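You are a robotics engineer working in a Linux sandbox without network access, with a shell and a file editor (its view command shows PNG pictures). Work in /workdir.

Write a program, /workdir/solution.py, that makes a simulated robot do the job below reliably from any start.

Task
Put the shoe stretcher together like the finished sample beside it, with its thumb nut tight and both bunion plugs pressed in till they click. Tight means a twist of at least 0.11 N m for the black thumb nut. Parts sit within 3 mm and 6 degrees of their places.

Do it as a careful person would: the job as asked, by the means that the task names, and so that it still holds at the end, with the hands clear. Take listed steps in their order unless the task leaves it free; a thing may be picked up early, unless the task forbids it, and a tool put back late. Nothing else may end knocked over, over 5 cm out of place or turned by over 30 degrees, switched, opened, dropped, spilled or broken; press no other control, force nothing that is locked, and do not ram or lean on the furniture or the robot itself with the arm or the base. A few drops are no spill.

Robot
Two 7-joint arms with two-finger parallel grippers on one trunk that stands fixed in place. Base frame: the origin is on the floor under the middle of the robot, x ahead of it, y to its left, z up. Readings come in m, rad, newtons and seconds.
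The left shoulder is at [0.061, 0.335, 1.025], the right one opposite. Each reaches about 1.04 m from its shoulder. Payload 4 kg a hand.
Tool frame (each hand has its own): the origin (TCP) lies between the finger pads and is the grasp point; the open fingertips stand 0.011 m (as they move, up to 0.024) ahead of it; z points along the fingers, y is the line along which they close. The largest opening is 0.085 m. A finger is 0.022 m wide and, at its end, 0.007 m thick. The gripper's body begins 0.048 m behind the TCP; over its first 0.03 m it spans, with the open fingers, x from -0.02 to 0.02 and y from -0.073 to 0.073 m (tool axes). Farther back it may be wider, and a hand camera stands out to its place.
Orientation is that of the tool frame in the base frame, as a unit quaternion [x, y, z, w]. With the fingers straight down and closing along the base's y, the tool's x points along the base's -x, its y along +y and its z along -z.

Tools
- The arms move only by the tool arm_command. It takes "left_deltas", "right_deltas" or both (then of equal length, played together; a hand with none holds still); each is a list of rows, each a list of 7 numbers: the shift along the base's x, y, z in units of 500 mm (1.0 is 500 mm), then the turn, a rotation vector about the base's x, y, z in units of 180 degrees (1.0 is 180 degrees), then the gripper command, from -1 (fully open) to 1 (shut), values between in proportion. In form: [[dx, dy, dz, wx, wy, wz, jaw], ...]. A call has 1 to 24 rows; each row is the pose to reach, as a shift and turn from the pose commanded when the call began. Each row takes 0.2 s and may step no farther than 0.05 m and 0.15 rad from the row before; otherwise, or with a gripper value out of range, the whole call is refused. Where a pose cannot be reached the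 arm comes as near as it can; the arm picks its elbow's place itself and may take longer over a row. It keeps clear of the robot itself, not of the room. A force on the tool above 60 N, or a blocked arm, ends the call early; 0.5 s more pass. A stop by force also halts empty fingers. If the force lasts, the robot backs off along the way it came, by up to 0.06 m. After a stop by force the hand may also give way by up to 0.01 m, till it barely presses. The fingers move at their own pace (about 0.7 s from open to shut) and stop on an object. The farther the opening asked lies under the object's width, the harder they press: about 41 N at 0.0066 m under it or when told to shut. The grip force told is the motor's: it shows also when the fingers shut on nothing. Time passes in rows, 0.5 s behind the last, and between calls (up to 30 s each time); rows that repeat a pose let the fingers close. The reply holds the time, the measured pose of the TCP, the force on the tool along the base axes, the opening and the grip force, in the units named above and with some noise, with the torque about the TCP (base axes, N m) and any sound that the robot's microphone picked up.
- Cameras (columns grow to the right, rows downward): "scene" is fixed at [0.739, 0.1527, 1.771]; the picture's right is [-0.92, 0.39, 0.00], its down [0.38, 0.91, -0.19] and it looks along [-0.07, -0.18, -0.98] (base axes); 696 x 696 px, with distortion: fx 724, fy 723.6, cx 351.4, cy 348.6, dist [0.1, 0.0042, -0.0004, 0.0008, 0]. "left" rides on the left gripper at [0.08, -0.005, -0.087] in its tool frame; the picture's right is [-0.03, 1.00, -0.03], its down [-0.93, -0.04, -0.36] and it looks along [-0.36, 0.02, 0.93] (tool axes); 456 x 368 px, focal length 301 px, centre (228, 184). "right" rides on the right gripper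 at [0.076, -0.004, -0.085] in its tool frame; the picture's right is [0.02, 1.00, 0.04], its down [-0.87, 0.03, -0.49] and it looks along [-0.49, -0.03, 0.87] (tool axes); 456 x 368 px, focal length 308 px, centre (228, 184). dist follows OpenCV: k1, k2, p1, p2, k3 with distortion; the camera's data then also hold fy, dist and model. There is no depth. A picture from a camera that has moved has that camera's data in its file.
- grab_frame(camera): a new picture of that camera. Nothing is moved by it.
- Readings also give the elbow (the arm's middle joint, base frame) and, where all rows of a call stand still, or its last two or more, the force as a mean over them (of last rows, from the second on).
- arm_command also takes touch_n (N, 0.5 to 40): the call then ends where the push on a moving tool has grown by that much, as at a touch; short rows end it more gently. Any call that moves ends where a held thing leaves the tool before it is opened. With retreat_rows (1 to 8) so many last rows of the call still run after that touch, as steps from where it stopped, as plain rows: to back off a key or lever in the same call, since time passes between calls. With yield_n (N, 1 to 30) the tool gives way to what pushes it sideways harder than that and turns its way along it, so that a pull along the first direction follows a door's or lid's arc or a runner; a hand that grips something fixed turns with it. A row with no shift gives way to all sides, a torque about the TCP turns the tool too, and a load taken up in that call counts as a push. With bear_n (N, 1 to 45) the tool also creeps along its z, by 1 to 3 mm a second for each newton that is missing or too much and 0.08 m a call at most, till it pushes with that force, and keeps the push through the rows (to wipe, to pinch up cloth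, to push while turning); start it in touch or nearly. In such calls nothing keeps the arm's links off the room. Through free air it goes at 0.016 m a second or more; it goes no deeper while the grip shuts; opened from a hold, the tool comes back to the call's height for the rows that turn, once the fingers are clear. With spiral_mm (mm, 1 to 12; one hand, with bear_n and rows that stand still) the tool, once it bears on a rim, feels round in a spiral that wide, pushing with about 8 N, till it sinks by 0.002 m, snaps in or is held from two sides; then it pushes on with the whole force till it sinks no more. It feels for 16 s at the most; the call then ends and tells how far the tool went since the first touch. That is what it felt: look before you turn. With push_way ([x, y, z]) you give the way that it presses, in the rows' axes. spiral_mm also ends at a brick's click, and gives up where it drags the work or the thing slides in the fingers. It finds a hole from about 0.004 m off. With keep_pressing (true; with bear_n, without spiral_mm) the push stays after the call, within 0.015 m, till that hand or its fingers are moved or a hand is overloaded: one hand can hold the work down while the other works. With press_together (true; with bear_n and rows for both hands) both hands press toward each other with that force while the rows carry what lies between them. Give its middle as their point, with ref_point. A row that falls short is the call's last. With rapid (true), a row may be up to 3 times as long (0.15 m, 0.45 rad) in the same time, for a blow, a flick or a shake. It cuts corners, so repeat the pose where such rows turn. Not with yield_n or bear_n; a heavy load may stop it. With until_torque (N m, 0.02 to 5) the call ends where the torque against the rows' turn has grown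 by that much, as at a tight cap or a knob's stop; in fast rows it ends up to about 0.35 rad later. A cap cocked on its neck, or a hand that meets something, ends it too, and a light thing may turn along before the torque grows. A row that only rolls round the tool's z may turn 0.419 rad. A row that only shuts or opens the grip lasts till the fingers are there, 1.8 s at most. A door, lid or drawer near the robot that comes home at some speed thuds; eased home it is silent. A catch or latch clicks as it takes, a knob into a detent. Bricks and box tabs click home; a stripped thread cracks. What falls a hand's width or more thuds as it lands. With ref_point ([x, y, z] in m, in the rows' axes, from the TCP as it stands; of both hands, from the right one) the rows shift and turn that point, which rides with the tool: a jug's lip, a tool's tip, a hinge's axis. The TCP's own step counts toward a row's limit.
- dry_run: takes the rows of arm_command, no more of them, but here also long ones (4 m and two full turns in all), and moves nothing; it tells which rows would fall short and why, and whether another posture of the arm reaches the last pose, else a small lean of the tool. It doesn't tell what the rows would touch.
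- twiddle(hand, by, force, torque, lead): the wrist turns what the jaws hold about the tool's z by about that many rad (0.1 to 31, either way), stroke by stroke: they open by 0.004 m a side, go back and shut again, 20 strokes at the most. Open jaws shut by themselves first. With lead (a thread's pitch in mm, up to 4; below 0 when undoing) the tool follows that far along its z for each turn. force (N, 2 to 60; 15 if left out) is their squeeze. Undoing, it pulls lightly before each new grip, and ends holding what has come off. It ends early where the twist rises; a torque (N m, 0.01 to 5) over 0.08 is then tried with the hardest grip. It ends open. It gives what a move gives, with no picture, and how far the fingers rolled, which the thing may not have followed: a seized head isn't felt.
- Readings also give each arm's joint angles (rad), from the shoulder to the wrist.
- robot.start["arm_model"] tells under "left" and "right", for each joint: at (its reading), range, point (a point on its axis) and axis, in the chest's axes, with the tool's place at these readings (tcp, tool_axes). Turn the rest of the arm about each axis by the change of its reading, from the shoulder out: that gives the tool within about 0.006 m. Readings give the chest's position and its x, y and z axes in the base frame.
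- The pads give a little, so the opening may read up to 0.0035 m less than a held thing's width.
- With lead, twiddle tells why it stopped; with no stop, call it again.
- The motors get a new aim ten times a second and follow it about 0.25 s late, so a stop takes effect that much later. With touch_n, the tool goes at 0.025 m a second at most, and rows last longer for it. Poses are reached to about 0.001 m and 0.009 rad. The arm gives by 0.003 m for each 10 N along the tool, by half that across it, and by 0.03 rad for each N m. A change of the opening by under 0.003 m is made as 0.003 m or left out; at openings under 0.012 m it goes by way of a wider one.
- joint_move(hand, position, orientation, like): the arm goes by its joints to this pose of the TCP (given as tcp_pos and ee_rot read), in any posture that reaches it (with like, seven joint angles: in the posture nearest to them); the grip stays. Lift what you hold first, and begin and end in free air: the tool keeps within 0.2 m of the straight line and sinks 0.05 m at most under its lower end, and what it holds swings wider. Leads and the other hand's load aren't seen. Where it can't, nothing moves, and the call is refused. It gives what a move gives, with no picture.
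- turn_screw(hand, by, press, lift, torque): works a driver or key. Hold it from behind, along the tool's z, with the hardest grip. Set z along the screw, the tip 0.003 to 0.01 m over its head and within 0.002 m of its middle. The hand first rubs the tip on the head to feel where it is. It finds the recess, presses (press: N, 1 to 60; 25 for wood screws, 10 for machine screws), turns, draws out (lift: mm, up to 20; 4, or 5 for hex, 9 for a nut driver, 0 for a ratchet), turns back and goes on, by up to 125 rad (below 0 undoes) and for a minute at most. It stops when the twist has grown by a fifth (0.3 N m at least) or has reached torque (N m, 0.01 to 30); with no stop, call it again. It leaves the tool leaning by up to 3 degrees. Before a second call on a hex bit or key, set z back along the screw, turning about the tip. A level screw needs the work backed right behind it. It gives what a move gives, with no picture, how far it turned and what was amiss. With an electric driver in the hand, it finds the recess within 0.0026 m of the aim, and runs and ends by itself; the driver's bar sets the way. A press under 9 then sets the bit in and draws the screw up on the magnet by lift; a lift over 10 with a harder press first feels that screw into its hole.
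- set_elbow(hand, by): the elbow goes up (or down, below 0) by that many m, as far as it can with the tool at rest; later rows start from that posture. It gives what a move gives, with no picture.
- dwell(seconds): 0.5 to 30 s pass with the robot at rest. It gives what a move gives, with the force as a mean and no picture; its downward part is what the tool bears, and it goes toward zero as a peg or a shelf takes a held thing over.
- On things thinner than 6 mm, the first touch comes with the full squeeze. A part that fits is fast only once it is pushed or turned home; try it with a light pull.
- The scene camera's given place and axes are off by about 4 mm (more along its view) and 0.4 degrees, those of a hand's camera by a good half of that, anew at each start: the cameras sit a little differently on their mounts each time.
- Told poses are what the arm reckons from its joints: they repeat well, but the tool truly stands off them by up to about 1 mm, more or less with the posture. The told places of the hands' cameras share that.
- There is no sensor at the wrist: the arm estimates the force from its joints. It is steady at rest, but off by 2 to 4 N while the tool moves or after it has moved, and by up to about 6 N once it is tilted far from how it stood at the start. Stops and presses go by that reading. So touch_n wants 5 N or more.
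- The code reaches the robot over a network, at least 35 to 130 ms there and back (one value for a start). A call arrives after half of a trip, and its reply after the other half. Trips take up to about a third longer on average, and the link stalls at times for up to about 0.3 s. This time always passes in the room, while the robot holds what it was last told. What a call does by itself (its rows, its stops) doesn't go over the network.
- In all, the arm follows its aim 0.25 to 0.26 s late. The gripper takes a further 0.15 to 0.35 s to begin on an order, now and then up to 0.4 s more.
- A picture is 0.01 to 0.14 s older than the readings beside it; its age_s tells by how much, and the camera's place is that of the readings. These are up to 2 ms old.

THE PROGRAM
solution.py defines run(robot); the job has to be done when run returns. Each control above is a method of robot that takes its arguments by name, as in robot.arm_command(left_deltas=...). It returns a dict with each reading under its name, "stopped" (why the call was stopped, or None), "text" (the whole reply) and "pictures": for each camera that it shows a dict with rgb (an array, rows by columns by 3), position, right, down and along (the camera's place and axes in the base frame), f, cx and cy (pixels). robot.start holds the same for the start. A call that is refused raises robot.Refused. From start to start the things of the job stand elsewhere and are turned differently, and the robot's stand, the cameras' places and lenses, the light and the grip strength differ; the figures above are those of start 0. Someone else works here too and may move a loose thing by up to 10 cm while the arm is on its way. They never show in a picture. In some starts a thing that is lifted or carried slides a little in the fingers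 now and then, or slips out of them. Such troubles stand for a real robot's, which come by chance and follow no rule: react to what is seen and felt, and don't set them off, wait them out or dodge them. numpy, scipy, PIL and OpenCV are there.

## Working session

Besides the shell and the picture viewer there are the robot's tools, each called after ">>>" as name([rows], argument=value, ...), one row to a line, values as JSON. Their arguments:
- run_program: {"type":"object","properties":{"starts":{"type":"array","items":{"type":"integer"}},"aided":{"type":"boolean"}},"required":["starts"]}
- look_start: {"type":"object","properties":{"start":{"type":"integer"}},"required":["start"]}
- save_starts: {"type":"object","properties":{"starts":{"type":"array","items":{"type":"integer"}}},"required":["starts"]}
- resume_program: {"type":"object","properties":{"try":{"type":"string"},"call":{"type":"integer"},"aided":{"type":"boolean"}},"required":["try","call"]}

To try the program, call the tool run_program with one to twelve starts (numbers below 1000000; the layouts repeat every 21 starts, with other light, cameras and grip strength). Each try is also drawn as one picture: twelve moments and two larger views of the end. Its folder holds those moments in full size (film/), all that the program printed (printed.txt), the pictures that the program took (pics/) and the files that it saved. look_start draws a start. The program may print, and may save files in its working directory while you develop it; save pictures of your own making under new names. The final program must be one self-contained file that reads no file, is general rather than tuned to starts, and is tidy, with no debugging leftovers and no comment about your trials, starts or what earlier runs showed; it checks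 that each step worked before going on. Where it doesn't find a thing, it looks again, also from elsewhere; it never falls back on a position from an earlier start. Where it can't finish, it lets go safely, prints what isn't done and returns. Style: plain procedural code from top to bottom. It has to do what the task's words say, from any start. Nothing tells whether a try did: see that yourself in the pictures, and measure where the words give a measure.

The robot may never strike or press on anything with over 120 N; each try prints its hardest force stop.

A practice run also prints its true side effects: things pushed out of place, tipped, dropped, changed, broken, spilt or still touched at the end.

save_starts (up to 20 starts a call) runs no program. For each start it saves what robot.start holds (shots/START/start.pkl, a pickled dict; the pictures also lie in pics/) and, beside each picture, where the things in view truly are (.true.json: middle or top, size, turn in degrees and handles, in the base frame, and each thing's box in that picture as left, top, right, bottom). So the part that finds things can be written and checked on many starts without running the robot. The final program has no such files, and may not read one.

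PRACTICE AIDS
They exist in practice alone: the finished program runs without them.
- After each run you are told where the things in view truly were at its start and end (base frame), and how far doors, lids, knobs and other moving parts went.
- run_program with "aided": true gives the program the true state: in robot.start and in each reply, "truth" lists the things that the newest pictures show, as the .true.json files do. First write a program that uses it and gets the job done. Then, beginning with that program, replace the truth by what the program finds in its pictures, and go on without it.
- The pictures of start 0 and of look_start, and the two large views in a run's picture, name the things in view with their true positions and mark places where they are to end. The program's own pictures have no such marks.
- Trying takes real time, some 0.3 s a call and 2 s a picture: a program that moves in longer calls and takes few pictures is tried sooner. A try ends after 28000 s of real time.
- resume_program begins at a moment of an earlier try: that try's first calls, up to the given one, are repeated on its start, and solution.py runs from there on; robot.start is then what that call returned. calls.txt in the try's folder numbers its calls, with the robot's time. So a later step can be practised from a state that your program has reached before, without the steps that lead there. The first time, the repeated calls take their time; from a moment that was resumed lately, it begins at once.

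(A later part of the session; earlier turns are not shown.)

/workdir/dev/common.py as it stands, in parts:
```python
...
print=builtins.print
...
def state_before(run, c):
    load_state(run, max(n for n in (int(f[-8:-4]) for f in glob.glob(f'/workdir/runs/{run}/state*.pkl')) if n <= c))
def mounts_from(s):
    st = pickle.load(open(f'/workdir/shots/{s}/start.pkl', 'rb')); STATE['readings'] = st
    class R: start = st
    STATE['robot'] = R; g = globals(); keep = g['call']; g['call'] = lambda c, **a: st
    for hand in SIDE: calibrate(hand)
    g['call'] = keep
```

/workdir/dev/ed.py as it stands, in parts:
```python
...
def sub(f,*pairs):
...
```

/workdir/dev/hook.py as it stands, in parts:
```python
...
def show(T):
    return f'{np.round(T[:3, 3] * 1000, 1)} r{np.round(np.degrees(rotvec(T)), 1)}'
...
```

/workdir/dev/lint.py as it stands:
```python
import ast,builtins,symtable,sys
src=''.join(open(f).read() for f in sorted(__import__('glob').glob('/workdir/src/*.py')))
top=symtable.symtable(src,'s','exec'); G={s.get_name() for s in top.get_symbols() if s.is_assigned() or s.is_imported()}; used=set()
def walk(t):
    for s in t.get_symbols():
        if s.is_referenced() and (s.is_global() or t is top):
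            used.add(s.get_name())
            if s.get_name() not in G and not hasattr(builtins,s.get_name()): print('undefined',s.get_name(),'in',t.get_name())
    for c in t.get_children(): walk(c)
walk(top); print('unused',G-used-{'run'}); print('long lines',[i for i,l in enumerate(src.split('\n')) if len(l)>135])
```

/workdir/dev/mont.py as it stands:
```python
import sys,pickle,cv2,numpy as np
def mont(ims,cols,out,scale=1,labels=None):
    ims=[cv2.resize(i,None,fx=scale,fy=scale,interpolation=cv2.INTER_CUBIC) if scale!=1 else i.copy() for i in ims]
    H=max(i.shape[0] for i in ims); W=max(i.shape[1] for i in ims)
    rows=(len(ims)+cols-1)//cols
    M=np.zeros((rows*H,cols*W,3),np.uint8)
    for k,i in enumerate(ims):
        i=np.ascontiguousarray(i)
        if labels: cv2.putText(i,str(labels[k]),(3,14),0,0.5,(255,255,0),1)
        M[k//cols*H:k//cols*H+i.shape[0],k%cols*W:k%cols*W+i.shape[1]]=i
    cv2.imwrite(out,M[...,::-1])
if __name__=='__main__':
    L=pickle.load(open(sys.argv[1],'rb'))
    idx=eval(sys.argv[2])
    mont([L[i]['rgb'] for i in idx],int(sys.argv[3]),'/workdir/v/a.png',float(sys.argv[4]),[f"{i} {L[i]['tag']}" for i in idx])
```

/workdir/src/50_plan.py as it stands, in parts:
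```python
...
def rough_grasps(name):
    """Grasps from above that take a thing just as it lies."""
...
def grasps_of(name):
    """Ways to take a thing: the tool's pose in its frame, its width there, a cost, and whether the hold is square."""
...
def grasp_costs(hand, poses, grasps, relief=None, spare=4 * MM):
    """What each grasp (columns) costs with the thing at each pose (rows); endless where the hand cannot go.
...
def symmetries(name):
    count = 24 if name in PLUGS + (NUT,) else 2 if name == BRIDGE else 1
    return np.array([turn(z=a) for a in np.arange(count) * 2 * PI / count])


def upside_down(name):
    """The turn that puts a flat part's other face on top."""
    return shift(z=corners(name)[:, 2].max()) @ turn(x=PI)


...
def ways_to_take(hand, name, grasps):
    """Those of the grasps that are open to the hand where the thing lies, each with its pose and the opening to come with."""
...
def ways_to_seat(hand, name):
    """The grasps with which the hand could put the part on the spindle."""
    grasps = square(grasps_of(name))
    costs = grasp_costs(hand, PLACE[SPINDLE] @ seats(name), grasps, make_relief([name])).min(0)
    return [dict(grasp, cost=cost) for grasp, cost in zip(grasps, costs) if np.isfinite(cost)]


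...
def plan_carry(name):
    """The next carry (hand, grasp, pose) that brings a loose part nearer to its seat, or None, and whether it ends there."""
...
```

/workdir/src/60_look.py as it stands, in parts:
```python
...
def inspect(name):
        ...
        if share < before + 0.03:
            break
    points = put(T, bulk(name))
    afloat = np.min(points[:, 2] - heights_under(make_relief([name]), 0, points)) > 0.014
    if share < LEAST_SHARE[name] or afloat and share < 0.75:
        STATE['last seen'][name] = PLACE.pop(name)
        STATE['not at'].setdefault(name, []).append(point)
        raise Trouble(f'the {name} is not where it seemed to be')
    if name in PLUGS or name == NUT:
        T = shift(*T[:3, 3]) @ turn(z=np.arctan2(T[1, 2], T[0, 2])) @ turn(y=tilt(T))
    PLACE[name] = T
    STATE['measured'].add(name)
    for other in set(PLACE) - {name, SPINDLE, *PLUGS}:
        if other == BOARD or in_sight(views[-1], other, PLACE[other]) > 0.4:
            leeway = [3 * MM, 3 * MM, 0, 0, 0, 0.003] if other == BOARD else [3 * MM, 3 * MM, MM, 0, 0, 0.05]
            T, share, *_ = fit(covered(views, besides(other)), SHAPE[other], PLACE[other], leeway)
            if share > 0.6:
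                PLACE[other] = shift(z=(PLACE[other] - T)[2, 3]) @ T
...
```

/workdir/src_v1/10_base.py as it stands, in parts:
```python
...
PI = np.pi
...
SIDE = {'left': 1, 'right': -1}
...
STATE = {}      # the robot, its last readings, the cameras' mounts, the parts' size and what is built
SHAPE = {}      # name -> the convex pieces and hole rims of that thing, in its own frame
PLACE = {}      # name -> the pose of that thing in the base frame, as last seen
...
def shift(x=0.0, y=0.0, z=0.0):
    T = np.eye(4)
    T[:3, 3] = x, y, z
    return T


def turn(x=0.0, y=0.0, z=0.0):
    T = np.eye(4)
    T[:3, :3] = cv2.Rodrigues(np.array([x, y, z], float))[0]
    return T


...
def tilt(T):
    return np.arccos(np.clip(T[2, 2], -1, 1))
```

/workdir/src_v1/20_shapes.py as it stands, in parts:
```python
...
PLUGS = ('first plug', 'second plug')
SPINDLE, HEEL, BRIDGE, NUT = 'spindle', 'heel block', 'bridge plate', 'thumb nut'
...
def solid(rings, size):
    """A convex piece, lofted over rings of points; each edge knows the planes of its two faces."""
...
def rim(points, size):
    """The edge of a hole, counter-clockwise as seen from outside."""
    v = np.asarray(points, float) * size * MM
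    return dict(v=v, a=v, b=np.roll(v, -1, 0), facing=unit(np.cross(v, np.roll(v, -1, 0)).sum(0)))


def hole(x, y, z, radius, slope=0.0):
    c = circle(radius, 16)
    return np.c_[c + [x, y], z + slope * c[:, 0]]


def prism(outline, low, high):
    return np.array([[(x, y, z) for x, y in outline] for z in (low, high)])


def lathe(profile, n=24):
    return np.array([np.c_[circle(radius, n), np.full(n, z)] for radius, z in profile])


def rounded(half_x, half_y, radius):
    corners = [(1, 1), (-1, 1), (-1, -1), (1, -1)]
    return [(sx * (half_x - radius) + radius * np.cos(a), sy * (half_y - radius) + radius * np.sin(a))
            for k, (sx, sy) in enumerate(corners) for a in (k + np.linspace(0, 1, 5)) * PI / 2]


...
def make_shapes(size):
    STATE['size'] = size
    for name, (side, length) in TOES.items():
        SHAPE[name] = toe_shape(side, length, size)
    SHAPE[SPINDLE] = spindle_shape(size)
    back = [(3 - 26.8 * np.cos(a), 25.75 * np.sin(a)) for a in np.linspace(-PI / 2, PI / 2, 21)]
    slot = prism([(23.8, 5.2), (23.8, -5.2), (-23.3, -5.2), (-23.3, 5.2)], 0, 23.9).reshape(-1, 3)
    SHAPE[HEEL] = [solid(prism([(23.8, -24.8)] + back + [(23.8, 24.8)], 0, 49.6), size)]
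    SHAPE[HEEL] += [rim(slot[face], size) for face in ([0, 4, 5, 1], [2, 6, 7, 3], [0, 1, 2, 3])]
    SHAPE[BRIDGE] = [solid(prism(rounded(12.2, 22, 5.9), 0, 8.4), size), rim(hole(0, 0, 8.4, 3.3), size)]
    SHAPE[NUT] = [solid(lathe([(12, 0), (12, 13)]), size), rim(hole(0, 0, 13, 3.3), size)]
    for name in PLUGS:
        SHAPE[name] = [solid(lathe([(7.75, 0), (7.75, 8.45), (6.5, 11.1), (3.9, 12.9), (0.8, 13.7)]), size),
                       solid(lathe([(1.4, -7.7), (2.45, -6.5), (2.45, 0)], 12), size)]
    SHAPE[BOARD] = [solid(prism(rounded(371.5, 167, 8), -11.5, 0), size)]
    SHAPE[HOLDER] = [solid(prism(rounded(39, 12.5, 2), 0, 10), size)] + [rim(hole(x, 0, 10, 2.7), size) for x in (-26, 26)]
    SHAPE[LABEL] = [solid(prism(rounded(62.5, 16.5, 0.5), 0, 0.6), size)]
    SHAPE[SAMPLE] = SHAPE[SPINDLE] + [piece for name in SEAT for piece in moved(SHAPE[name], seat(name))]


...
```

```bash
cd /workdir && cat src/70_work.py; cat /tmp/t.py /tmp/t2.py; cat dev/common.py dev/hook.py dev/askew.py; cat mk.sh
```

```text
# ---------------------------------------------------------------- handling parts

# Where a part is tried, one place after the other, in mm from where its seat is seen.
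FEELING = [(0, 0), (0, 0), (0.7, 0), (-0.7, 0), (0, 0.7), (0, -0.7), (1.1, 1.1), (-1.1, -1.1), (1.1, -1.1), (-1.1, 1.1)]


def take(hand, name, grasp):
    """Shuts the hand on a thing where it lies."""
    free_way_for(hand)
    open_wide(hand)
    views = views_round(hand, shift(z=0.035) @ grasp['pose'] @ grasp['T'], 0.03)
    T, share, *_ = fit(covered(views, besides(name)), SHAPE[name], grasp['pose'], [2 * MM] * 3 + [0, 0, 0.03])
    last_share = fit(covered(views[-1:], besides(name)), SHAPE[name], T, [MM, MM, 0, 0, 0, 0], (1.5, 1))[1]
    if min(share, last_share + 0.1) < LEAST_SHARE[name] - 0.08 or apart(T, grasp['pose']) > 5 * MM:
        raise Trouble(f'the {name} has been moved')
    goal = T @ grasp['T']
    STATE['failed grasps'].append(grasp['pose'] @ grasp['T'])
    grip(hand, grasp['opening'])
    settle(hand, shift(z=(tool(hand) - goal)[2, 3]) @ goal)
    if lower(hand, goal, 8):
        if apart(tool(hand), goal) > 3 * MM:
            raise Trouble(f'something is in the way at the {name}')
        move(hand, shift(z=MM) @ tool(hand))
    hold = inv(tool(hand)) @ T
    if grasp['square'] and name != SPINDLE:
        grip(hand, grasp['width'] + 2 * MM)
    width = grip(hand, max(grasp['width'] - 0.014, 0))
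    if abs(width + 1.5 * MM - grasp['width']) > (4 if grasp['square'] else 9) * MM:
        raise Trouble(f'the fingers missed the {name} and shut to {width / MM:.1f} mm')
    STATE.update({'failed grasps': [], 'clicked': False})
    HELD[hand] = name, shift(y=(inv(grasp['T']) - hold)[1, 3]) @ hold
    STATE['last seen'][name] = PLACE.pop(name)
    STATE['taken at'], STATE['first hold'] = tool(hand), HELD[hand][1]


def as_held(hand):
    """The grasp that the hand has of its load, as the only way to carry it."""
    return {hand: [dict(T=inv(HELD[hand][1]), width=float(reading(hand, 'gripper_width')), cost=0)]}


def check_hold(hand, view):
    """Sees how the part really lies in the fingers. One that has slid far in them has to be taken anew."""
    name, hold = HELD[hand]
    view, first = dict(view, cover=view['fingers']), view['tool'] @ STATE['first hold']
    start, pads = view['tool'] @ hold if name in BLOCKS else first, view['tool'] @ shift(z=0.015)
    leeway = [MM, MM, MM, 0.02, 0.03, 0.02] if name in BLOCKS else [MM, MM, 0.5 * MM, 0.01, 0.02, 0.01]
    T, share, *_ = fit([view], SHAPE[name], start, leeway, frame=pads)
    if name in BLOCKS and share < 0.8:
        for x, z, pitch in itertools.product((-4 * MM, 4 * MM), (-2 * MM, 4 * MM, 10 * MM), (-0.3, -0.15, 0, 0.15, 0.3)):
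            slid = pose_change(pads, np.array([x, 0, z, 0, pitch, 0, 0])) @ start
            other, better, *_ = fit([view], SHAPE[name], slid, np.multiply(leeway, [3, 1, 3, 3, 4, 1]),
                                    (10, 7, 5, 3, 2, 1.5, 1, 1), pads)
            if better - 0.1 > share:
                T, share = other, better - 0.1
    firm = share > (0.55 if name in TOES else 0.35) and apart(T @ inv(first) @ pads, pads) < (6 if name in BLOCKS else 2.5) * MM
    if firm or name in BLOCKS:
        HELD[hand] = name, inv(view['tool']) @ T
    if not firm:
        raise Trouble(f'the {name} has slid in the fingers')


def let_go(hand):
    """Opens the fingers a little and draws them up."""
    if hand in HELD:
        name, hold = HELD.pop(hand)
        PLACE[name] = tool(hand) @ hold
    grip(hand, min(reading(hand, 'gripper_width') + 6.5 * MM, FULL_OPENING))
    move(hand, shift(z=0.025) @ tool(hand), 0.005)


def lay_down(hand, pose):
    """Carries the held part to a free spot and sets it down there."""
    goal = pose @ inv(HELD[hand][1])
    travel(hand, goal)
    if lower(hand, shift(z=-3 * MM) @ goal, 6):
        if apart(tool(hand), goal) > 0.012:
            raise Trouble(f'something is in the way under the {HELD[hand][0]}')
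        move(hand, shift(z=0.5 * MM) @ tool(hand))
    let_go(hand)


def aim(hand, grasp, target, views=()):
    """Sees the held part and the spindle in the same pictures, and gives the tool's pose that brings the part to the target."""
    name, views = HELD[hand][0], views or [look(hand)]
    check_hold(hand, views[-1])
    sight_spindle(views, name)
    turned = norm(rotvec(grasp['T'] @ HELD[hand][1])) > 0.08
    if turned and not best_carry(as_held(hand), [shift(z=(LET_GO[name] + 1) * MM) @ PLACE[SPINDLE] @ target], make_relief()):
        raise Trouble(f'the {name} has turned in the fingers')
    return PLACE[SPINDLE] @ target @ inv(HELD[hand][1])


def put_on(hand, grasp, target):
    """Lowers the held part toward that pose on the spindle till it is engaged, and lets it go."""
    name = HELD[hand][0]
    over = shift(z=(MEETS[name] + 4) * MM)
    past_the_stud = shift(y=2.5 * MM * TOES[name][0] if name in TOES else 0) @ over @ target
    check_hold(hand, look(hand))
    goal = aim(hand, grasp, past_the_stud, views_round(hand, PLACE[SPINDLE] @ past_the_stud @ grasp['T'], 0.025))
    travel(hand, goal)
    if lower(hand, goal, 10):
        raise Trouble(f'something is in the way of the {name}')
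    for attempt, (x, y) in enumerate(FEELING):
        goal = aim(hand, grasp, shift(x * MM, y * MM) @ target)
        settle(hand, shift(z=-2 * MM) @ over @ goal)
        force = 12 if name in PLUGS or attempt > 0 and name not in BLOCKS else 7
        lower(hand, shift(z=-(12 if name in PLUGS else 3) * MM) @ goal, force)
        goal = aim(hand, grasp, target)
        miss = ((tool(hand) - goal) @ HELD[hand][1])[:3, 3] / MM
        if miss[2] < ENGAGED[name] + min(attempt, 5) / 4 and norm(miss[:2]) < (1 if name in PLUGS and miss[2] > 6.5 else 2.5):
            let_go(hand)
            return
        move(hand, shift(z=max(MEETS[name] + 4 - miss[2], 3) * MM) @ tool(hand), 0.005)
    raise Trouble(f'the {name} does not go on')


def slide_spindle(name):
    """Moves the spindle over the board to where that part can be worked on."""
    plan = plan_slide(name)
    if not plan:
        raise Trouble(f'there is no room to fit the {name}')
    hand, grasp, poses = plan
    riders = {part: inv(PLACE[SPINDLE]) @ PLACE[part] for part in SEAT if over_seat(part)}
    take(hand, SPINDLE, grasp)
    if poses[1:]:
        height, hold = tool(hand)[2, 3], HELD[hand][1]
        play(hand, [shift(z=height - T[2, 3]) @ T for T in poses[1:] @ inv(hold)], touch_n=14)
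        let_go(hand)
    else:
        move(hand, shift(z=0.02) @ tool(hand), 0.005)
        lay_down(hand, poses[0])
    PLACE.update({part: PLACE[SPINDLE] @ T for part, T in riders.items()})
    STATE['measured'].discard(SPINDLE)


def bring(name):
    """Takes a loose part one step on: onto the spindle if it can be done, else to where it can."""
    inspect(name)
    if name in PLUGS and over_seat(name):
        return
    carry, direct = plan_carry(name) if workable(name) else (None, False)
    if not carry:
        STATE['failed grasps'].clear()
        if workable(name) and norm(put(PLACE[SPINDLE], bulk(SPINDLE)) - middle(name, PLACE[name]), axis=1).min() > 0.12:
            raise Trouble(f'the {name} cannot be taken where it lies')
        slide_spindle(name)
        return
    hand, grasp, pose = carry
    target = shift(z=-LET_GO[name] * MM) @ inv(PLACE[SPINDLE]) @ pose
    take(hand, name, grasp)
    move(hand, shift(z=0.02) @ tool(hand), 0.005)
    if direct:
        put_on(hand, grasp, target)
    else:
        lay_down(hand, pose)


def stand_over(name, hands, grasps, relief):
    """The best of those hands and grasps for work on that part; if none reaches it, the spindle is moved."""
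    plan = best_carry(dict.fromkeys(hands, grasps), [shift(z=8 * MM) @ PLACE[SPINDLE]], relief)
    if not plan:
        slide_spindle(name)
        raise Trouble(f'the {name} was out of reach')
    return plan[:2]


def give(hand, force):
    """How far the arm's joints let the tool shift and turn under that force on the fingertips."""
    T = tool(hand)
    joints = np.array([shoulder(hand), reading(hand, 'elbow'), put(T, [0, 0, -WRIST_TO_TCP])])
    turns = np.cross(put(T, [0, 0, 0.02]) - joints, force) / np.array([[1000], [1000], [400]])
    return np.cross(turns, T[:3, 3] - joints).sum(0), turns.sum(0)


def press(hand, force, depth):
    """Pushes straight down, step by step, till something snaps or that force or depth is reached; then eases off."""
    start, rest, pushed, STATE['clicked'] = tool(hand), reading(hand, 'ft_force'), np.zeros(6), False
    for _ in range(30):
        now = tool(hand)
        step, twist = give(hand, -4 * UP)
        goal = at(turn(*twist) @ start, np.r_[start[:2, 3], now[2, 3]] + step)
        pushed += np.r_[(goal - now)[:3, 3], rotvec(goal @ inv(now))]
        if play(hand, line_to(hand, goal, 1.5 * MM) + [goal] * 2)['stopped']:
            return
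        if STATE['clicked'] or (reading(hand, 'ft_force') - rest)[2] > force or (start - tool(hand))[2, 3] > depth:
            break
    now = tool(hand)
    eased = at(turn(*-pushed[3:]) @ now, (2 * now - start)[:3, 3] - pushed[:3])
    play(hand, line_to(hand, eased, 5 * MM) + [eased] * 2)


def press_home(name, error):
    """Presses a part that stands proud down with the shut fingertips."""
    top = (0, 0, 13.7) if name in PLUGS else (0, 0, 49.6) if name == HEEL else (0, 8 * TOES[name][0], 31)
    grasps = upright_grasps(np.add(SEAT[name], top), 0, 0.06 if name in PLUGS else 0.4)
    hand, grasp = stand_over(name, SIDE, grasps, make_relief([name]))
    free_way_for(hand)
    open_wide(hand)
    sight_spindle(views_round(hand, shift(z=error[2, 3] + 0.03) @ PLACE[SPINDLE] @ grasp['T'], 0.03), name)
    goal = shift(z=error[2, 3] + 2 * MM) @ PLACE[SPINDLE] @ grasp['T']
    grip(hand, 0)
    settle(hand, goal)
    press(hand, 48 if name in PLUGS else 25, error[2, 3] + 6 * MM)
    move(hand, shift(z=0.02) @ goal, 0.006)


def pinch_in_place(name, grasps, turned=0.0):
    """Shuts a hand on a part where it sits on the spindle, turns it back if it is turned by that angle, and lets go."""
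    plan = best_carry(dict.fromkeys(SIDE, grasps), [PLACE[SPINDLE]], make_relief([name]))
    if plan:
        hand, grasp, _ = plan
        free_way_for(hand)
        open_wide(hand)
        sight_spindle(views_round(hand, shift(z=0.03) @ PLACE[SPINDLE] @ grasp['T'], 0.03), name)
        goal = PLACE[SPINDLE] @ turn(z=turned) @ grasp['T']
        grip(hand, grasp['width'] + 9 * MM)
        settle(hand, shift(z=0.016) @ goal)
        lower(hand, goal, 6)
        grip(hand, grasp['width'] - 4 * MM)
        if turned:
            move(hand, PLACE[SPINDLE] @ turn(z=-turned) @ inv(PLACE[SPINDLE]) @ tool(hand))
        let_go(hand)


def straighten(name, error):
    """Pinches a plug that leans in its hole upright."""
    yaw = np.arctan2(error[1, 2], error[0, 2]) + PI / 2
    point = np.add(SEAT[name], (0, 0, max(error[2, 3] / MM + 1, 5)))
    pinch_in_place(name, [pinch(point, yaw + half + aside, 0, 15.5, 3 * abs(aside))
                          for half in (0, PI) for aside in (0, 0.3, -0.3, 0.6, -0.6)])


def refresh(*names):
    """Makes sure of the places of the spindle and of those parts."""
    find(SPINDLE, *names)
    need(SPINDLE, *names)
    if SPINDLE not in STATE['measured']:
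        inspect(SPINDLE)


def fit_part(name):
    """Does what is next to get a part onto its seat; tells whether it sits there."""
    if not over_seat(name):
        refresh(name)
        bring(name)
    if not over_seat(name):
        return False
    error, room = off_seat(name), (1.5 if name in PLUGS else LET_GO[NUT] + 1.5 if name == NUT else 2.3) * MM
    if name in PLUGS and over_seat(name) and (error[2, 3] > room or not STATE['clicked']):
        if tilt(error) > 0.055 and error[2, 3] > room:
            straighten(name, error)
            error = off_seat(name)
        if over_seat(name) and tilt(error) < 0.09:
            press_home(name, error)
            error, room = off_seat(name), room + MM * STATE['clicked']
    elif name in BLOCKS and over_seat(name) and room < error[2, 3] < 0.016:
        press_home(name, error)
        error = off_seat(name)
    if sits(name, error, room):
        print(f'The {name} {"has clicked home" if name in PLUGS and STATE["clicked"] else "is in its place"}.')
        set_built(STATE['built'] + [name])
        return True
    if over_seat(name) and name not in PLUGS:
        bring(name)
    return False


def sits(name, error, room):
    angle = 0 if name == NUT else tilt(error) if name in PLUGS else norm(rotvec(error))
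    return norm(error[:2, 3]) < 2.5 * MM and error[2, 3] < room and angle < 0.1


def try_twist(hand):
    """Grips the nut and turns it on in small steps; tells whether it stood up to twice the twist that is asked."""
    play(hand, [tool(hand) @ turn(z=0.02 * k) for k in (1, 2, 3)])
    rest = reading(hand, 'ft_torque')[2]
    grip(hand, 0)
    for _ in range(18):
        play(hand, [tool(hand) @ turn(z=0.01 * k) for k in (1, 2)])
        twist = reading(hand, 'ft_torque')[2] - rest
        if twist > 2 * TIGHT:
            print(f'The {NUT} stands a twist of {twist:.2f} N m.')
            return True
    return False


def close_in_on_nut():
    """Sets one hand round the nut, and the other round the knob to keep the spindle from turning along. Gives both."""
    hand, helper = nut_and_knob_hands()
    if not workable(NUT):
        slide_spindle(NUT)
        raise Trouble(f'the {NUT} was out of reach')
    cage, grasp = plan_cage()[1], stand_over(NUT, [hand], upright_grasps(SEAT[NUT] + 2 * UP, 24.7), None)[1]
    proud = max(nut_off_seat()[2, 3], 0)
    free_way_for(helper)
    open_wide(helper)
    sight_spindle(views_round(helper, shift(z=0.05) @ PLACE[SPINDLE] @ cage['T'], 0.03), NUT)
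    grip(helper, cage['width'] + 0.012)
    move(helper, shift(z=0.05) @ PLACE[SPINDLE] @ cage['T'])
    if lower(helper, PLACE[SPINDLE] @ cage['T'], 8):
        raise Trouble('something is in the way at the knob')
    grip(helper, cage['width'] + 1.5 * MM)
    open_wide(hand)
    sight_spindle(views_round(hand, shift(z=proud + 0.03) @ PLACE[SPINDLE] @ grasp['T'], 0.025), NUT)
    goal = shift(z=proud) @ PLACE[SPINDLE] @ grasp['T']
    grip(hand, grasp['width'] + 0.011)
    settle(hand, shift(z=0.015) @ goal)
    if lower(hand, goal, 8):
        raise Trouble('something is in the way at the nut')
    return hand, helper


def run_nut_down():
    """Turns the nut till it stops; tells whether it is tight and down on the bridge plate."""
    hand, helper = close_in_on_nut()
    for _ in range(4):
        if 'stopped' in call('twiddle', hand=hand, by=31, lead=1.0, torque=0.3)['text']:
            break
    tight = try_twist(hand)
    let_go(hand)
    let_go(helper)
    return sits(NUT, nut_off_seat(), 2.3 * MM) and tight


def square_bridge(turned):
    """Eases the nut, and turns the bridge plate back by that angle."""
    hand, helper = close_in_on_nut()
    call('twiddle', hand=hand, by=-2, lead=-1.0, force=40, torque=0.6)
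    let_go(hand)
    let_go(helper)
    set_built([part for part in STATE['built'] if part != BRIDGE])
    ends = [pinch(SEAT[BRIDGE] + 3 * UP, yaw, pitch, 44, 0) for yaw in (0, PI) for pitch in (0, 0.3, -0.3)]
    pinch_in_place(BRIDGE, ends, turned)
    set_built(STATE['built'] + [BRIDGE])


def tighten_nut():
    """Tightens the nut, and sets the bridge plate straight again if it has turned along; tells whether both are right."""
    if NUT not in STATE['built'] and not fit_part(NUT):
        return False
    set_built([*TOES, HEEL, BRIDGE, NUT])
    refresh()
    for allowed in (0.065, 0.08, 0.095):
        if not run_nut_down():
            return False
        turned = bridge_angle()
        if abs(turned) < allowed:
            return True
        print(f'The {BRIDGE} stands {np.degrees(abs(turned)):.0f} degrees askew.')
        square_bridge(turned)
    return False


# ---------------------------------------------------------------- the job

def set_aside(hand):
    """Lays the held part on a free spot, if it can on its usual face."""
    name, hold = HELD[hand]
    origin = STATE['taken at'] @ hold
    carry = plan_stopover(name, usual_face(name), origin, as_held(hand)) or plan_stopover(name, origin, origin, as_held(hand))
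    lay_down(hand, carry[2] if carry else origin)


def clear_hands():
    """Sets down what the hands still hold, and takes them out of the work."""
    for hand in sorted(SIDE, key=lambda hand: -tool(hand)[2, 3]):
        for attempt in range(3):
            try:
                if hand in HELD and HELD[hand][0] != SPINDLE:
                    if attempt == 0:
                        set_aside(hand)
                    else:
                        lower(hand, shift(z=PLACE[BOARD][2, 3] - tool(hand)[2, 3]) @ tool(hand), 6)
                if hand in HELD or reading(hand, 'finger_force') > 5:
                    let_go(hand)
                park(hand)
                break
            except Trouble as trouble:
                print(f'clearing the {hand} hand: {trouble}')


def do_step(step):
    """Works at one step of the job till it is done; tells whether it is."""
    for _ in range(12):
        try:
            if step == 'survey':
                size_up()
                return True
            if tighten_nut() if step == 'tightening' else fit_part(step):
                return True
        except Trouble as trouble:
            print(f'{step}: {trouble}')
            clear_hands()
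    return False


def run(robot):
    STATE.update({'robot': robot, 'readings': dict(robot.start), 'opening': dict.fromkeys(SIDE, FULL_OPENING), 'mount': {},
                  'told mount': {}, 'built': [], 'measured': set(), 'tumbled': set(), 'last seen': {}, 'not at': {},
                  'failed grasps': [], 'bare ends': set(), 'clicked': False})
    HELD.clear()
    steps = ['survey', *TOES, HEEL, BRIDGE, NUT, 'tightening', *PLUGS]
    while steps and do_step(steps[0]):
        steps.pop(0)
    clear_hands()
    print('Not done: ' + ', '.join(steps) if steps else 'The shoe stretcher is put together.')
exec(open('/workdir/dev/common.py').read())
state_before('032_start300025',192); mounts_from(511012); run='033_start511012'
STATE['tumbled'].add(BRIDGE); PLACE.pop(BRIDGE)
PLACE[SPINDLE]=shift(.668,-.104,PLACE[SPINDLE][2,3])@turn(z=np.radians(-88))@shift(.0617*STATE['size'])
vs=[pic(run,n) for n in (377,379,381)]
true=shift(.63,-.052,.75)@turn(z=np.radians(7))@turn(y=PI/2)@shift(z=-.004)
T,sh,_=measure(vs,BRIDGE,[true]+nudged(BRIDGE,true)); print('from truth',show(T),sh)
ims=[overlay(v,[(SHAPE[BRIDGE],T)])[80:400,250:650] for v in vs[2:]]
for n in (350,353,381):
    v=pic(run,n); r=search(v,BRIDGE,lookalikes(BRIDGE)); print(n,[(round(m,2),show(P)) for m,P in r])
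    if n==350: r0=r
PLACE[BRIDGE]=[P for m,P in search(pic(run,353),BRIDGE,lookalikes(BRIDGE)) if apart(P,true)<.05][0]
nearer_hand=lambda p:'right'; vantage=lambda *a:None; views_round=lambda *a:vs
_m=measure
def measure(v,n,s):
    r=_m(v,n,s); print(len(s),show(r[0]),round(r[1],2)); ims.append(overlay(vs[2],[(SHAPE[BRIDGE],r[0])])[80:400,250:650]); return r
try: inspect(BRIDGE)
except Trouble as t: print(t)
ims.append(cv2.resize(np.dstack([likeness(vs[2],BRIDGE,lookalikes(BRIDGE))*255]*3).astype(np.uint8),None,fx=2,fy=2)[80:400,250:650])
mont(ims,4,'/workdir/v/a.png',0.9)
exec(open('/workdir/dev/common.py').read())
state_before('032_start300025',192); mounts_from(511012); v=pic('033_start511012',381)
print('board',np.median(v['tint'][20:60,150:300].reshape(-1,3),0),'face',np.median(v['tint'][105:120,185:205].reshape(-1,3),0))
L=open('runs/031_start300015/dev.txt').read(); b=int(re.search(r'fit_part\(first plug\) #(\d+)',L).group(1))
state_before('031_start300015',b); mounts_from(511002); run='033_start511002'
name=PLUGS[0]; PLACE[PLUGS[1]]=min((PLACE[p] for p in PLUGS),key=lambda T:abs(T[1,3]+.074)); PLACE.pop(name); STATE['tumbled'].add(name)
src=open('src/35_find.py').read(); exec(src[src.index('def candidates'):].replace('grid(0.45, 0.24','grid(0.7, 0.3'))
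ns=sorted(int(f.split('/')[-1][:3]) for f in glob.glob(f'runs/{run}/pics/*t.png')); ims=[];labs=[];seen=[]
for n in [n for n in ns if n>560]:
    v=pic(run,n); true=np.array([.842,-.626,.724]); vis=bool(in_picture(v,project(v,true)))
    r=[(m,middle(name,T)) for m,T in search(v,name,lookalikes(name)) if m>0.25]
    if vis: print(n,'visible',round(norm(v['T'][:3,3]-true),2),[round(float(m),2) for m,p in r if norm(p-true)<.03],end='; ')
    for m,p in r:
        if all(norm(p-q)>.02 for q in seen):
            seen.append(p); u=project(v,p); ims.append(cv2.resize(cv2.getRectSubPix(v['rgb'],(70,70),tuple(map(float,u))),None,fx=2,fy=2)); q=put(inv(PLACE[BOARD]),p); labs.append(f'{m:.2f} {q[0]:.2f} {q[1]:.2f}')
mont(ims[:30],10,'v/a.png',1,labs[:30]); print(len(ims))
import sys,json,pickle,time,glob; sys.path[:0]=['/workdir/dev']
exec(''.join(open(f).read() for f in sorted(glob.glob('/workdir/src/*.py')))+open('/workdir/dev/hook.py').read())
print=builtins.print
from mont import mont
def shot(s):
    st=pickle.load(open(f'/workdir/shots/{s}/start.pkl','rb')); T={}
    for c in ('scene','left','right'):
        for t in json.load(open(f'/workdir/shots/{s}/pics/000_{c}.true.json'))['things']: T[(t['name'],tuple(t['centre']))]=t
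    return st,list(T.values())
from PIL import Image
def load_state(run, n=None):
    f = sorted(glob.glob(f'/workdir/runs/{run}/state*.pkl'))[0] if n is None else f'/workdir/runs/{run}/state{n:04d}.pkl'
    S, P, H = pickle.load(open(f, 'rb')); STATE.update({'tumbled':set(),'failed grasps':[],'bare ends':set(),'clicked':False,**S}); PLACE.clear(); HELD.clear(); HELD.update(H)
    make_shapes(S['size']); set_built(S['built']); PLACE.update(P)
def pic(run, n, width=0.085):
    f = glob.glob(f'/workdir/runs/{run}/pics/{n:03d}_*.png')[0]; hand = f[:-4].split('_')[-1]
    p = {k: np.array(v) if isinstance(v, list) else v for k, v in json.load(open(f[:-4] + '.json')).items()}; p['rgb'] = np.array(Image.open(f).convert('RGB'))
    if hand == 'scene': return make_view(p, STATE['scene error'] @ told_camera(p))
    T = told_camera(p) @ inv(STATE['told mount'][hand]); fingers = moved(finger_shape(width) + knuckle_shape(width), T)
    return dict(make_view(p, T @ STATE['mount'][hand]), tool=T, fingers=fingers, cover=fingers)
import re
def pics_between(run, a, b):
    grabs = [int(l.split()[0]) for l in open(f'/workdir/runs/{run}/calls.txt') if 'grab_frame' in l]
    files = [int(f.split('/')[-1].split('_')[0]) for f in glob.glob(f'/workdir/runs/{run}/pics/*.png')]
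    return [f for c, f in zip(grabs, sorted(n for n in files if n)) if a < c <= b]
def state_before(run, c):
    load_state(run, max(n for n in (int(f[-8:-4]) for f in glob.glob(f'/workdir/runs/{run}/state*.pkl')) if n <= c))
def mounts_from(s):
    st = pickle.load(open(f'/workdir/shots/{s}/start.pkl', 'rb')); STATE['readings'] = st
    class R: start = st
    STATE['robot'] = R; g = globals(); keep = g['call']; g['call'] = lambda c, **a: st
    for hand in SIDE: calibrate(hand)
    g['call'] = keep

# ================= dev hooks
import pickle, time, os
np.set_printoptions(precision=4, suppress=True, linewidth=220)
DEV = dict(n=0, truth={}, log=[], calls=0)
import builtins
def print(*a, **k):
    with open('dev.txt', 'a') as f: builtins.print(*a, file=f)
TRUTH_OFF = {'long toe block': ('long toe block', shift(5.0e-3, -9.95e-3)), 'short toe block': ('short toe block', shift(9.27e-3, 9.97e-3)),
             'spindle': ('stretcher spindle', shift(61.7e-3)), 'heel block': ('heel block', shift()), 'bridge plate': ('brass bridge plate', shift()),
             'thumb nut': ('black thumb nut', shift())}
def truth_pose(name, truth, k=0):
    if 'plug' in name:
        t = [t for t in truth if 'plug' in t['name']][k]
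        return shift(*t['centre']) @ turn(z=np.radians(t['yaw'])) @ turn(x=np.radians(t['tilt'])) @ shift(z=-3.1e-3)
    n, off = TRUTH_OFF[name]
    t = [t for t in truth if t['name'] == n][0]
    return shift(*t['centre'][:2], t['foot_top_z'][0]) @ turn(z=np.radians(t['yaw'])) @ off
def show(T):
    return f'{np.round(T[:3, 3] * 1000, 1)} r{np.round(np.degrees(rotvec(T)), 1)}'
def overlay(view, items, z=2):
    im = cv2.resize(view['rgb'], None, fx=z, fy=z, interpolation=cv2.INTER_CUBIC)
    for shape, T in items:
        m = match_edges(view, shape, T, 1)
        if m:
            for u, off, w in zip(project(view, m[0]), m[2], m[3]):
                cv2.circle(im, tuple(int(v) for v in np.round(((u + .5) * z - .5) * 8)), 7, (0, 255, 255) if abs(off) < 1 and w > 0.3 else (255, 0, 0), -1, cv2.LINE_AA, 3)
    return im
def dump(view, items, tag):
    DEV['n'] += 1
    cv2.imwrite(f'o{DEV["n"]:03d}_{tag.replace(" ", "_")}.jpg', overlay(view, items)[..., ::-1])
_call = call
def call(control, **a):
    r = _call(control, **a)
    DEV['calls'] += 1
    if r.get('truth'): DEV['truth'] = r['truth']
    opts = {k: v for k, v in a.items() if 'deltas' not in k}
    if control != 'grab_frame' and (opts or r['stopped'] or 'sound' in r['text'] or 'heard' in r['text']):
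        h = a.get('hand') or [k for k in a if 'deltas' in k][0][:-7] if control != 'dwell' else 'right'
        extra = [l for l in r['text'].split('\n') if not l.startswith(('left', 'right', 'chest', 'clock'))]
        print(f'   #{DEV["calls"]} t={r.get("clock")} {control} {opts} {h} {show(tool(h))} F{reading(h, "ft_force")} M{reading(h, "ft_torque")} w{reading(h, "gripper_width")}', [e[:260] for e in extra])
    return r

# ---- test: the bridge goes on askew and off-centre
_put_on = put_on
def put_on(hand, grasp, target):
    if HELD[hand][0] == BRIDGE:
        k = int(abs(PLACE[BOARD][1, 3]) * 1e6) % 4
        target = shift(*[(1.4e-3, 0), (-1e-3, -1e-3), (0, 1.4e-3), (1.2e-3, -1.2e-3)][k]) @ target @ turn(z=[-0.12, 0.13, -0.25, -0.09][k]); print('  TEST', k)
    return _put_on(hand, grasp, target)
_sits = sits
def sits(name, error, room):
    return _sits(name, shift(*error[:3, 3]) if name == BRIDGE else error, room)
#!/bin/bash
# mk.sh            -> final program;  mk.sh FILES -> program with dev files appended
cd /workdir; cat src/*.py "$@" > solution.py; python3 -m py_compile solution.py
```

```bash
cd /workdir && cat dev/ed.py dev/s.sh dev/l.sh dev/trace.py; python3 - <<'E'
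exec(open('dev/ed.py').read())
sub('20', """    SHAPE[BRIDGE] = [solid(prism(rounded(12.2, 22, 5.9), 0, 8.4), size), rim(hole(0, 0, 8.4, 3.3), size)]
    SHAPE[NUT] = [solid(lathe([(12, 0), (12, 13)]), size), rim(hole(0, 0, 13, 3.3), size)]
""", """    for name, rings in ((BRIDGE, prism(rounded(12.2, 22, 5.9), 0, 8.4)), (NUT, lathe([(12, 0), (12, 13)]))):
        SHAPE[name] = [solid(rings, size), rim(hole(0, 0, rings[1, 0, 2], 3.3), size), rim(hole(0, 0, 0, 3.3)[::-1], size)]
""")
sub('60', """    if name in PLUGS or name == NUT:
        T = shift(*T[:3, 3])""", """    if name in (BRIDGE, NUT) and tilt(T) > PI / 2:
        T = T @ upside_down(name)
    if name in PLUGS or name == NUT:
        T = shift(*T[:3, 3])""")
E
time python3 /tmp/t.py
```

```text
import sys
def sub(f,*pairs):
    import glob
    f=glob.glob(f'/workdir/src/{f}*')[0] if f[0].isdigit() else f
    s=open(f).read()
    for a,b in zip(pairs[::2],pairs[1::2]):
        if isinstance(a,tuple):
            i=s.index(a[0]); j=s.index(a[1],i+1) if a[1] else len(s); s=s[:i]+b+s[j:]
        else:
            assert s.count(a)==1,(s.count(a),a); s=s.replace(a,b)
    open(f,'w').write(s)
#!/bin/bash
# short story of a run
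for d in "$@"; do echo "== $d"; python3 - "$d" <<'P'
import sys,re,glob
d=sorted(glob.glob(f'/workdir/runs/*start{sys.argv[1]}' if sys.argv[1].isdigit() else f'/workdir/runs/{sys.argv[1]}'))[-1]
out='';touched=False
def c(s): return re.sub(r'(?<![\d.])-?0\.(?=[\s\]])','0',re.sub(r'\s+',' ',s)).replace('[ ','[').replace(' ]',']').replace('0.','.').replace(' toe block','').replace(' block','').replace(' plate','')
for l in open(d+'/dev.txt'):
    s=l.strip()
    if re.match(r'(fit_part|tighten_nut|check_work)\(',s): out+='\n'+c(re.sub(r' t=.*','',s)).replace('fit_part','')
    elif s.startswith('take(') : out+=' take:'+s[5]
    elif re.match(r'(lay_down|slide_spindle|press_home|straighten|put_on)\(',s): out+=' '+s.split('(')[0]
    elif s.startswith('lower'): touched=s.startswith(('lower 7','lower 12'))
    elif s.startswith('miss') and touched: out+=' m'+re.sub(r'\s+',' ',s[5:]).replace('[ ','['); touched=False
    elif s.startswith('off_seat ->'): out+=' OFF'+re.sub(r'\s+',' ',s[11:].split('moved')[0]).replace('[ ','[').replace('share ','s')
    elif s.startswith(('press(','try_twist(')): out+=' '+s.split('(')[0]+'='+s.split()[-1]
    elif s.startswith('#') and re.search('thud|crack|hardest|stopped in',s): out+=' !'+s.split()[0]+str(re.findall(r'heard: \w+|hardest.*? N|stopped in[^;]*',s))
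    elif not l.startswith(' ') and not re.match(r'\w+(\(| ->)',s): out+=' <<'+s[:90]+'>>'
print(out)
P
done
#!/bin/bash
# l.sh RUN_START [from-pattern] [lines] [width]
d=$(ls -d /workdir/runs/*start$1 | tail -1); sed -n "/${2:-.}/,\$p" $d/dev.txt | head -${3:-1000} | sed 's/-> None //; s/\([^ ]\)  */\1 /g; s/\[ /[/g; s/ \]/]/g; s/\([^0-9]\)0\.\([0-9]\)/\1.\2/g; s/-*0\. /0 /g; s/vs truth/T/; s/ toe block//; s/ block//; s/ real=[0-9]*//' | cut -c1-${4:-200}

# ================= tracing
import traceback
DEV.update(depth=0, fits=[], t0=time.time())
def brief(a):
    if isinstance(a, np.ndarray) and a.shape == (4, 4): return show(a)
    if isinstance(a, (str, bool, np.bool_, int)) or a is None: return str(a)
    if isinstance(a, (float, np.floating)): return f'{a:.4g}'
    if isinstance(a, tuple): return '(' + ', '.join(brief(x) for x in a[:4]) + ')'
    if isinstance(a, dict) and 'width' in a: return f"G<{show(a['T'])} c{a['cost']:.1f} o{a.get('opening', 0) * 1000:.0f}>"
    return '.'
_fit = fit
def fit(views, shape, start, *a, **k):
    r = _fit(views, shape, start, *a, **k); DEV['fits'].append((views, shape, start, r)); del DEV['fits'][:-400]
    return r
def truth_note(name, T):
    try:
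        Ts = [truth_pose(name, DEV['truth'], k) for k in range(sum('plug' in t['name'] for t in DEV['truth']) if name in PLUGS else 1)]
        X = min(Ts, key=lambda X: apart(X, T)); return ' vs truth ' + str(np.round((middle(name, T) - middle(name, X)) * 1000, 1))
    except Exception: return ''
def traced(fn, quiet=False):
    f = globals()[fn]
    def g(*a, **k):
        head = ' ' * DEV['depth'] + f'{fn}({", ".join(x for x in map(brief, a) if x != ".")})'
        if not quiet: print(f'{head} #{DEV["calls"]} t={STATE.get("readings", {}).get("clock")} real={time.time() - DEV["t0"]:.0f}')
        DEV['depth'] += 1; DEV['fits'] = []; before = dict(PLACE); held = dict(HELD)
        if fn in ('fit_part', 'tighten_nut'):
            pickle.dump(({k: v for k, v in STATE.items() if k not in ('robot', 'readings')}, PLACE, HELD), open(f'state{DEV["calls"]:04d}.pkl', 'wb'))
        r = 'RAISED'
        try:
            r = f(*a, **k); return r
        finally:
            DEV['depth'] -= 1; fits = DEV['fits']; note = ''
            if fn in ('measure', 'off_seat', 'check_hold', 'sight_spindle', 'take') and fits:
                if fn == 'off_seat': fits = fits[-4:] if a[0] != BRIDGE else fits[-12:]
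                views, shape, start, (T, share, gr, _) = fits[0] if fn == 'take' else max(fits, key=lambda x: x[3][3])
                if fn == 'check_hold': views, shape, start, (_, share, gr, _) = fits[0]; T = views[0]['tool'] @ HELD[a[0]][1]
                note = f' share {share:.2f} moved {show(inv(start) @ T)}' + truth_note(SPINDLE if fn == 'sight_spindle' else HELD[a[0]][0] if fn == 'check_hold' else [x for x in a if isinstance(x, str)][-1], T)
                DEV['n'] += 1; note += f' o{DEV["n"]:03d}'
                cv2.imwrite(f'o{DEV["n"]:03d}_{fn}.jpg', np.hstack([overlay(v, [(shape, T)]) for v in (views if fn in ('off_seat',) else views[-1:])])[..., ::-1], [1, 80])
            if fn in ('find', 'forget_moved', 'note_missing'):
                note = ''.join(f' -{n}' for n in before if n not in PLACE) + ''.join(f' +{n} {np.round(PLACE[n][:2, 3] * 1000)}' for n in PLACE if n not in before and fn != 'find')
            if note or r is not None: print(f'{head if quiet else " " * DEV["depth"] + fn} -> {brief(r)}{note}')
    globals()[fn] = g
for fn in 'size_up fit_part tighten_nut inspect take put_on lay_down slide_spindle press_home straighten off_seat clear_hands'.split(): traced(fn)
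for fn in 'measure check_hold sight_spindle forget_moved note_missing plan_slide plan_stopover press try_twist'.split(): traced(fn, True)
_lower = lower
def lower(hand, goal, force):
    f0 = reading(hand, 'ft_force'); r = _lower(hand, goal, force)
    print(' ' * DEV['depth'] + f'lower {force}N -> {r} left {np.round((tool(hand) - goal)[:3, 3] * 1000, 1)} dF {np.round(reading(hand, "ft_force") - f0, 1)} #{DEV["calls"]}')
    return r
_aim = aim
def aim(hand, *a):
    g = _aim(hand, *a); print('   miss', np.round(PLACE[SPINDLE][:3, :3].T @ ((tool(hand) - g) @ HELD[hand][1])[:3, 3] / MM, 1)); return g
_follow = follow
def follow(hand, poses):
    try: return _follow(hand, poses)
    except Trouble:
        print('  FOLLOW', hand, 'at', show(tool(hand)), np.round(posture(hand, tool(hand)), 2), 'goal', show(poses[-1]), np.round(posture(hand, poses[-1]), 2), reading(hand, 'joint angles')); raise
def call(control, **a):
    r = _call(control, **a); DEV['calls'] += 1
    if r.get('truth'): DEV['truth'] = r['truth']
    if control in ('twiddle', 'joint_move') or 'heard' in r['text'] or (r.get('stopped') and 'touch_n' not in a):
        h = a.get('hand') or ('left' if 'left_deltas' in a else 'right')
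        print(f'   #{DEV["calls"]} {control} {h} {show(tool(h))} F{reading(h, "ft_force")} M{reading(h, "ft_torque")} q{reading(h, "joint angles")}', [l[:150] for l in r['text'].split('\n') if not l.startswith(('left', 'right', 'chest', 'clock'))])
    if control == 'arm_command':
        d = a.get('right_deltas') or a.get('left_deltas')
        if len(d) in (2, 3) and min(abs(d[-1][5] * PI + .03), abs(d[-1][5] * PI + .06)) < .0005: print('   stroke', reading('right', 'ft_torque')[2], reading('left', 'ft_force'))
    return r
_run = run
def run(robot):
    try: _run(robot)
    except Exception: print(traceback.format_exc())
    print('END calls', DEV['calls'], 'clock', STATE['readings']['clock'], 'real', round(time.time() - DEV['t0']))
    lines = open('dev.txt').read().split('\n')
    builtins.print('\n'.join(l[:110] for l in lines if l.startswith(('Not done', 'The shoe', 'END', 'Traceback')) or l.split(':')[0] in ['survey', 'tightening', *SEAT]))
from truth [626.1 -50.6 750.3] r[ 12.3  88.5 -11. ] 0.8495864812284708
350 [(np.float64(0.43), '[644.1 -57.5 749.6] r[-119.    16.2  119. ]')]
353 [(np.float64(0.47), '[637.  -52.2 749.6] r[ 12.1  89.4 -12.1]'), (np.float64(0.19), '[632.5 -29.9 749.6] r[ 8.  89.7 -8. ]'), (np.float64(0.18), '[625.1 -76.1 749.6] r[-1.5 90.   1.5]')]
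381 [(np.float64(0.49), '[638.7 -52.9 737.6] r[ -0.   -0.  -16.1]'), (np.float64(0.13), '[640.5 -28.  749.6] r[-121.5   11.8  121.5]'), (np.float64(0.11), '[623.5 -78.2 749.6] r[-3.1 90.   3.1]')]
14 [634.1 -51.4 750.2] r[12.1 91.9 -4.9] 0.44
29 [626.4 -50.6 750. ] r[ 12.2  88.7 -12.1] 0.85
22 [626.1 -50.5 750.4] r[ 12.2  88.5 -11.5] 0.86
real	0m15.539s
user	0m15.322s
sys	0m0.199s
```

```bash
cd /workdir && cat >> /tmp/t.py <<'E'
measure=_m
print(show(PLACE[BRIDGE]), tilt(PLACE[BRIDGE]))
for i in range(3):
    t=time.time(); c,d=plan_carry(BRIDGE); print(time.time()-t, d, c and (c[0], show(c[1]['pose']@c[1]['T']), c[1]['square'], round(c[1]['width'],4), c[1]['opening'], show(c[2]), tilt(c[2])))
    if not c or d: break
    PLACE[BRIDGE]=c[2]
E
time python3 /tmp/t.py | tail -5; python3 dev/lint.py
```

```text
14 [634.1 -51.4 750.2] r[12.1 91.9 -4.9] 0.44
29 [626.4 -50.6 750. ] r[ 12.2  88.7 -12.1] 0.85
22 [626.1 -50.5 750.4] r[ 12.2  88.5 -11.5] 0.86
[626.1 -50.5 750.4] r[ 12.2  88.5 -11.5] 1.5552083681386764
1.938807725906372 False None
unused set()
long lines []
real	0m17.780s
user	0m18.955s
sys	0m0.167s
```

View /workdir/v/a.png

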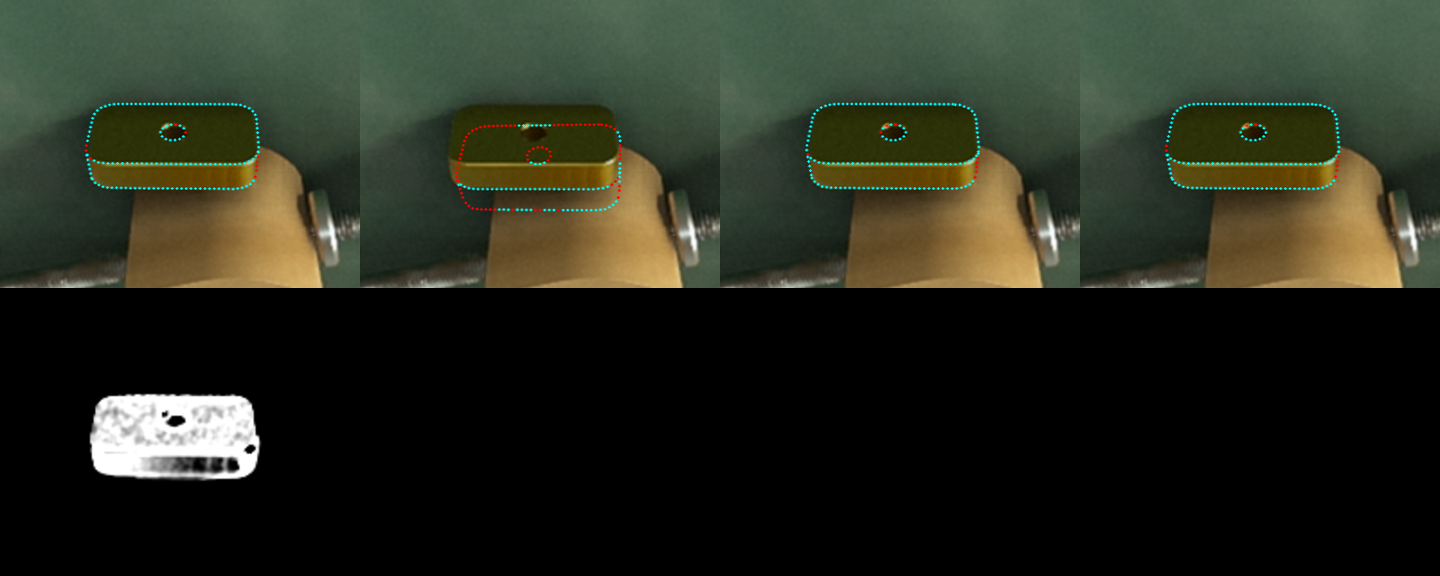

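```bash
cd /workdir && cat > /tmp/t3.py <<'E'
exec(open('/workdir/dev/common.py').read())
state_before('032_start300025',192); mounts_from(511012); run='033_start511012'
STATE['tumbled'].add(BRIDGE)
PLACE[SPINDLE]=shift(.668,-.104,PLACE[SPINDLE][2,3])@turn(z=np.radians(-88))@shift(.0617*STATE['size'])
PLACE[BRIDGE]=shift(.6261,-.0505,.7504)@turn(*np.radians([12.2,88.5,-11.5]))
for n in PLACE: print(n, show(PLACE[n]))
print(STATE['built'])
name=BRIDGE
for hand in SIDE:
    for g in ways_to_take(hand,name,grasps_of(name)): print(hand,'sq',show(g['pose']@g['T']),(g['pose']@g['T'])[:3,2],g['width'],g['cost'])
    print(hand,'rough',len(ways_to_take(hand,name,rough_grasps(name))), 'seat', len(ways_to_seat(hand,name)))
    poses=PLACE[name]@symmetries(name); poses=np.vstack([poses,poses@upside_down(name)])
    print(grasp_costs(hand,poses,grasps_of(name)).min(1))
E
python3 /tmp/t3.py
```

```text
board [662.4 -92.8 737.6] r[ -0.   0. -96.]
spindle [ 670.1 -164.7  738.3] r[  0.   0. -88.]
sample [792.8  32.8 737.6] r[  0.  -0. -96.]
label [741.3 102.5 737.6] r[ -0.   0. -96.]
holder [ 542.2 -162.2  737.6] r[  0.   0. -96.]
bridge plate [626.1 -50.5 750.4] r[ 12.2  88.5 -11.5]
thumb nut [527.5 -77.  737.6] r[ -0.   -0.  -95.9]
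first plug [ 472.5 -110.4  739.8] r[134.8 119.3  -0. ]
second plug [ 457.6 -206.2  733.9] r[ 40.3  83.3 -40.3]
['long toe block', 'short toe block', 'heel block']
left rough 8 seat 14
[   inf    inf 0.6286 0.6286]
right rough 8 seat 28
[   inf    inf 0.7071 0.7071]
```

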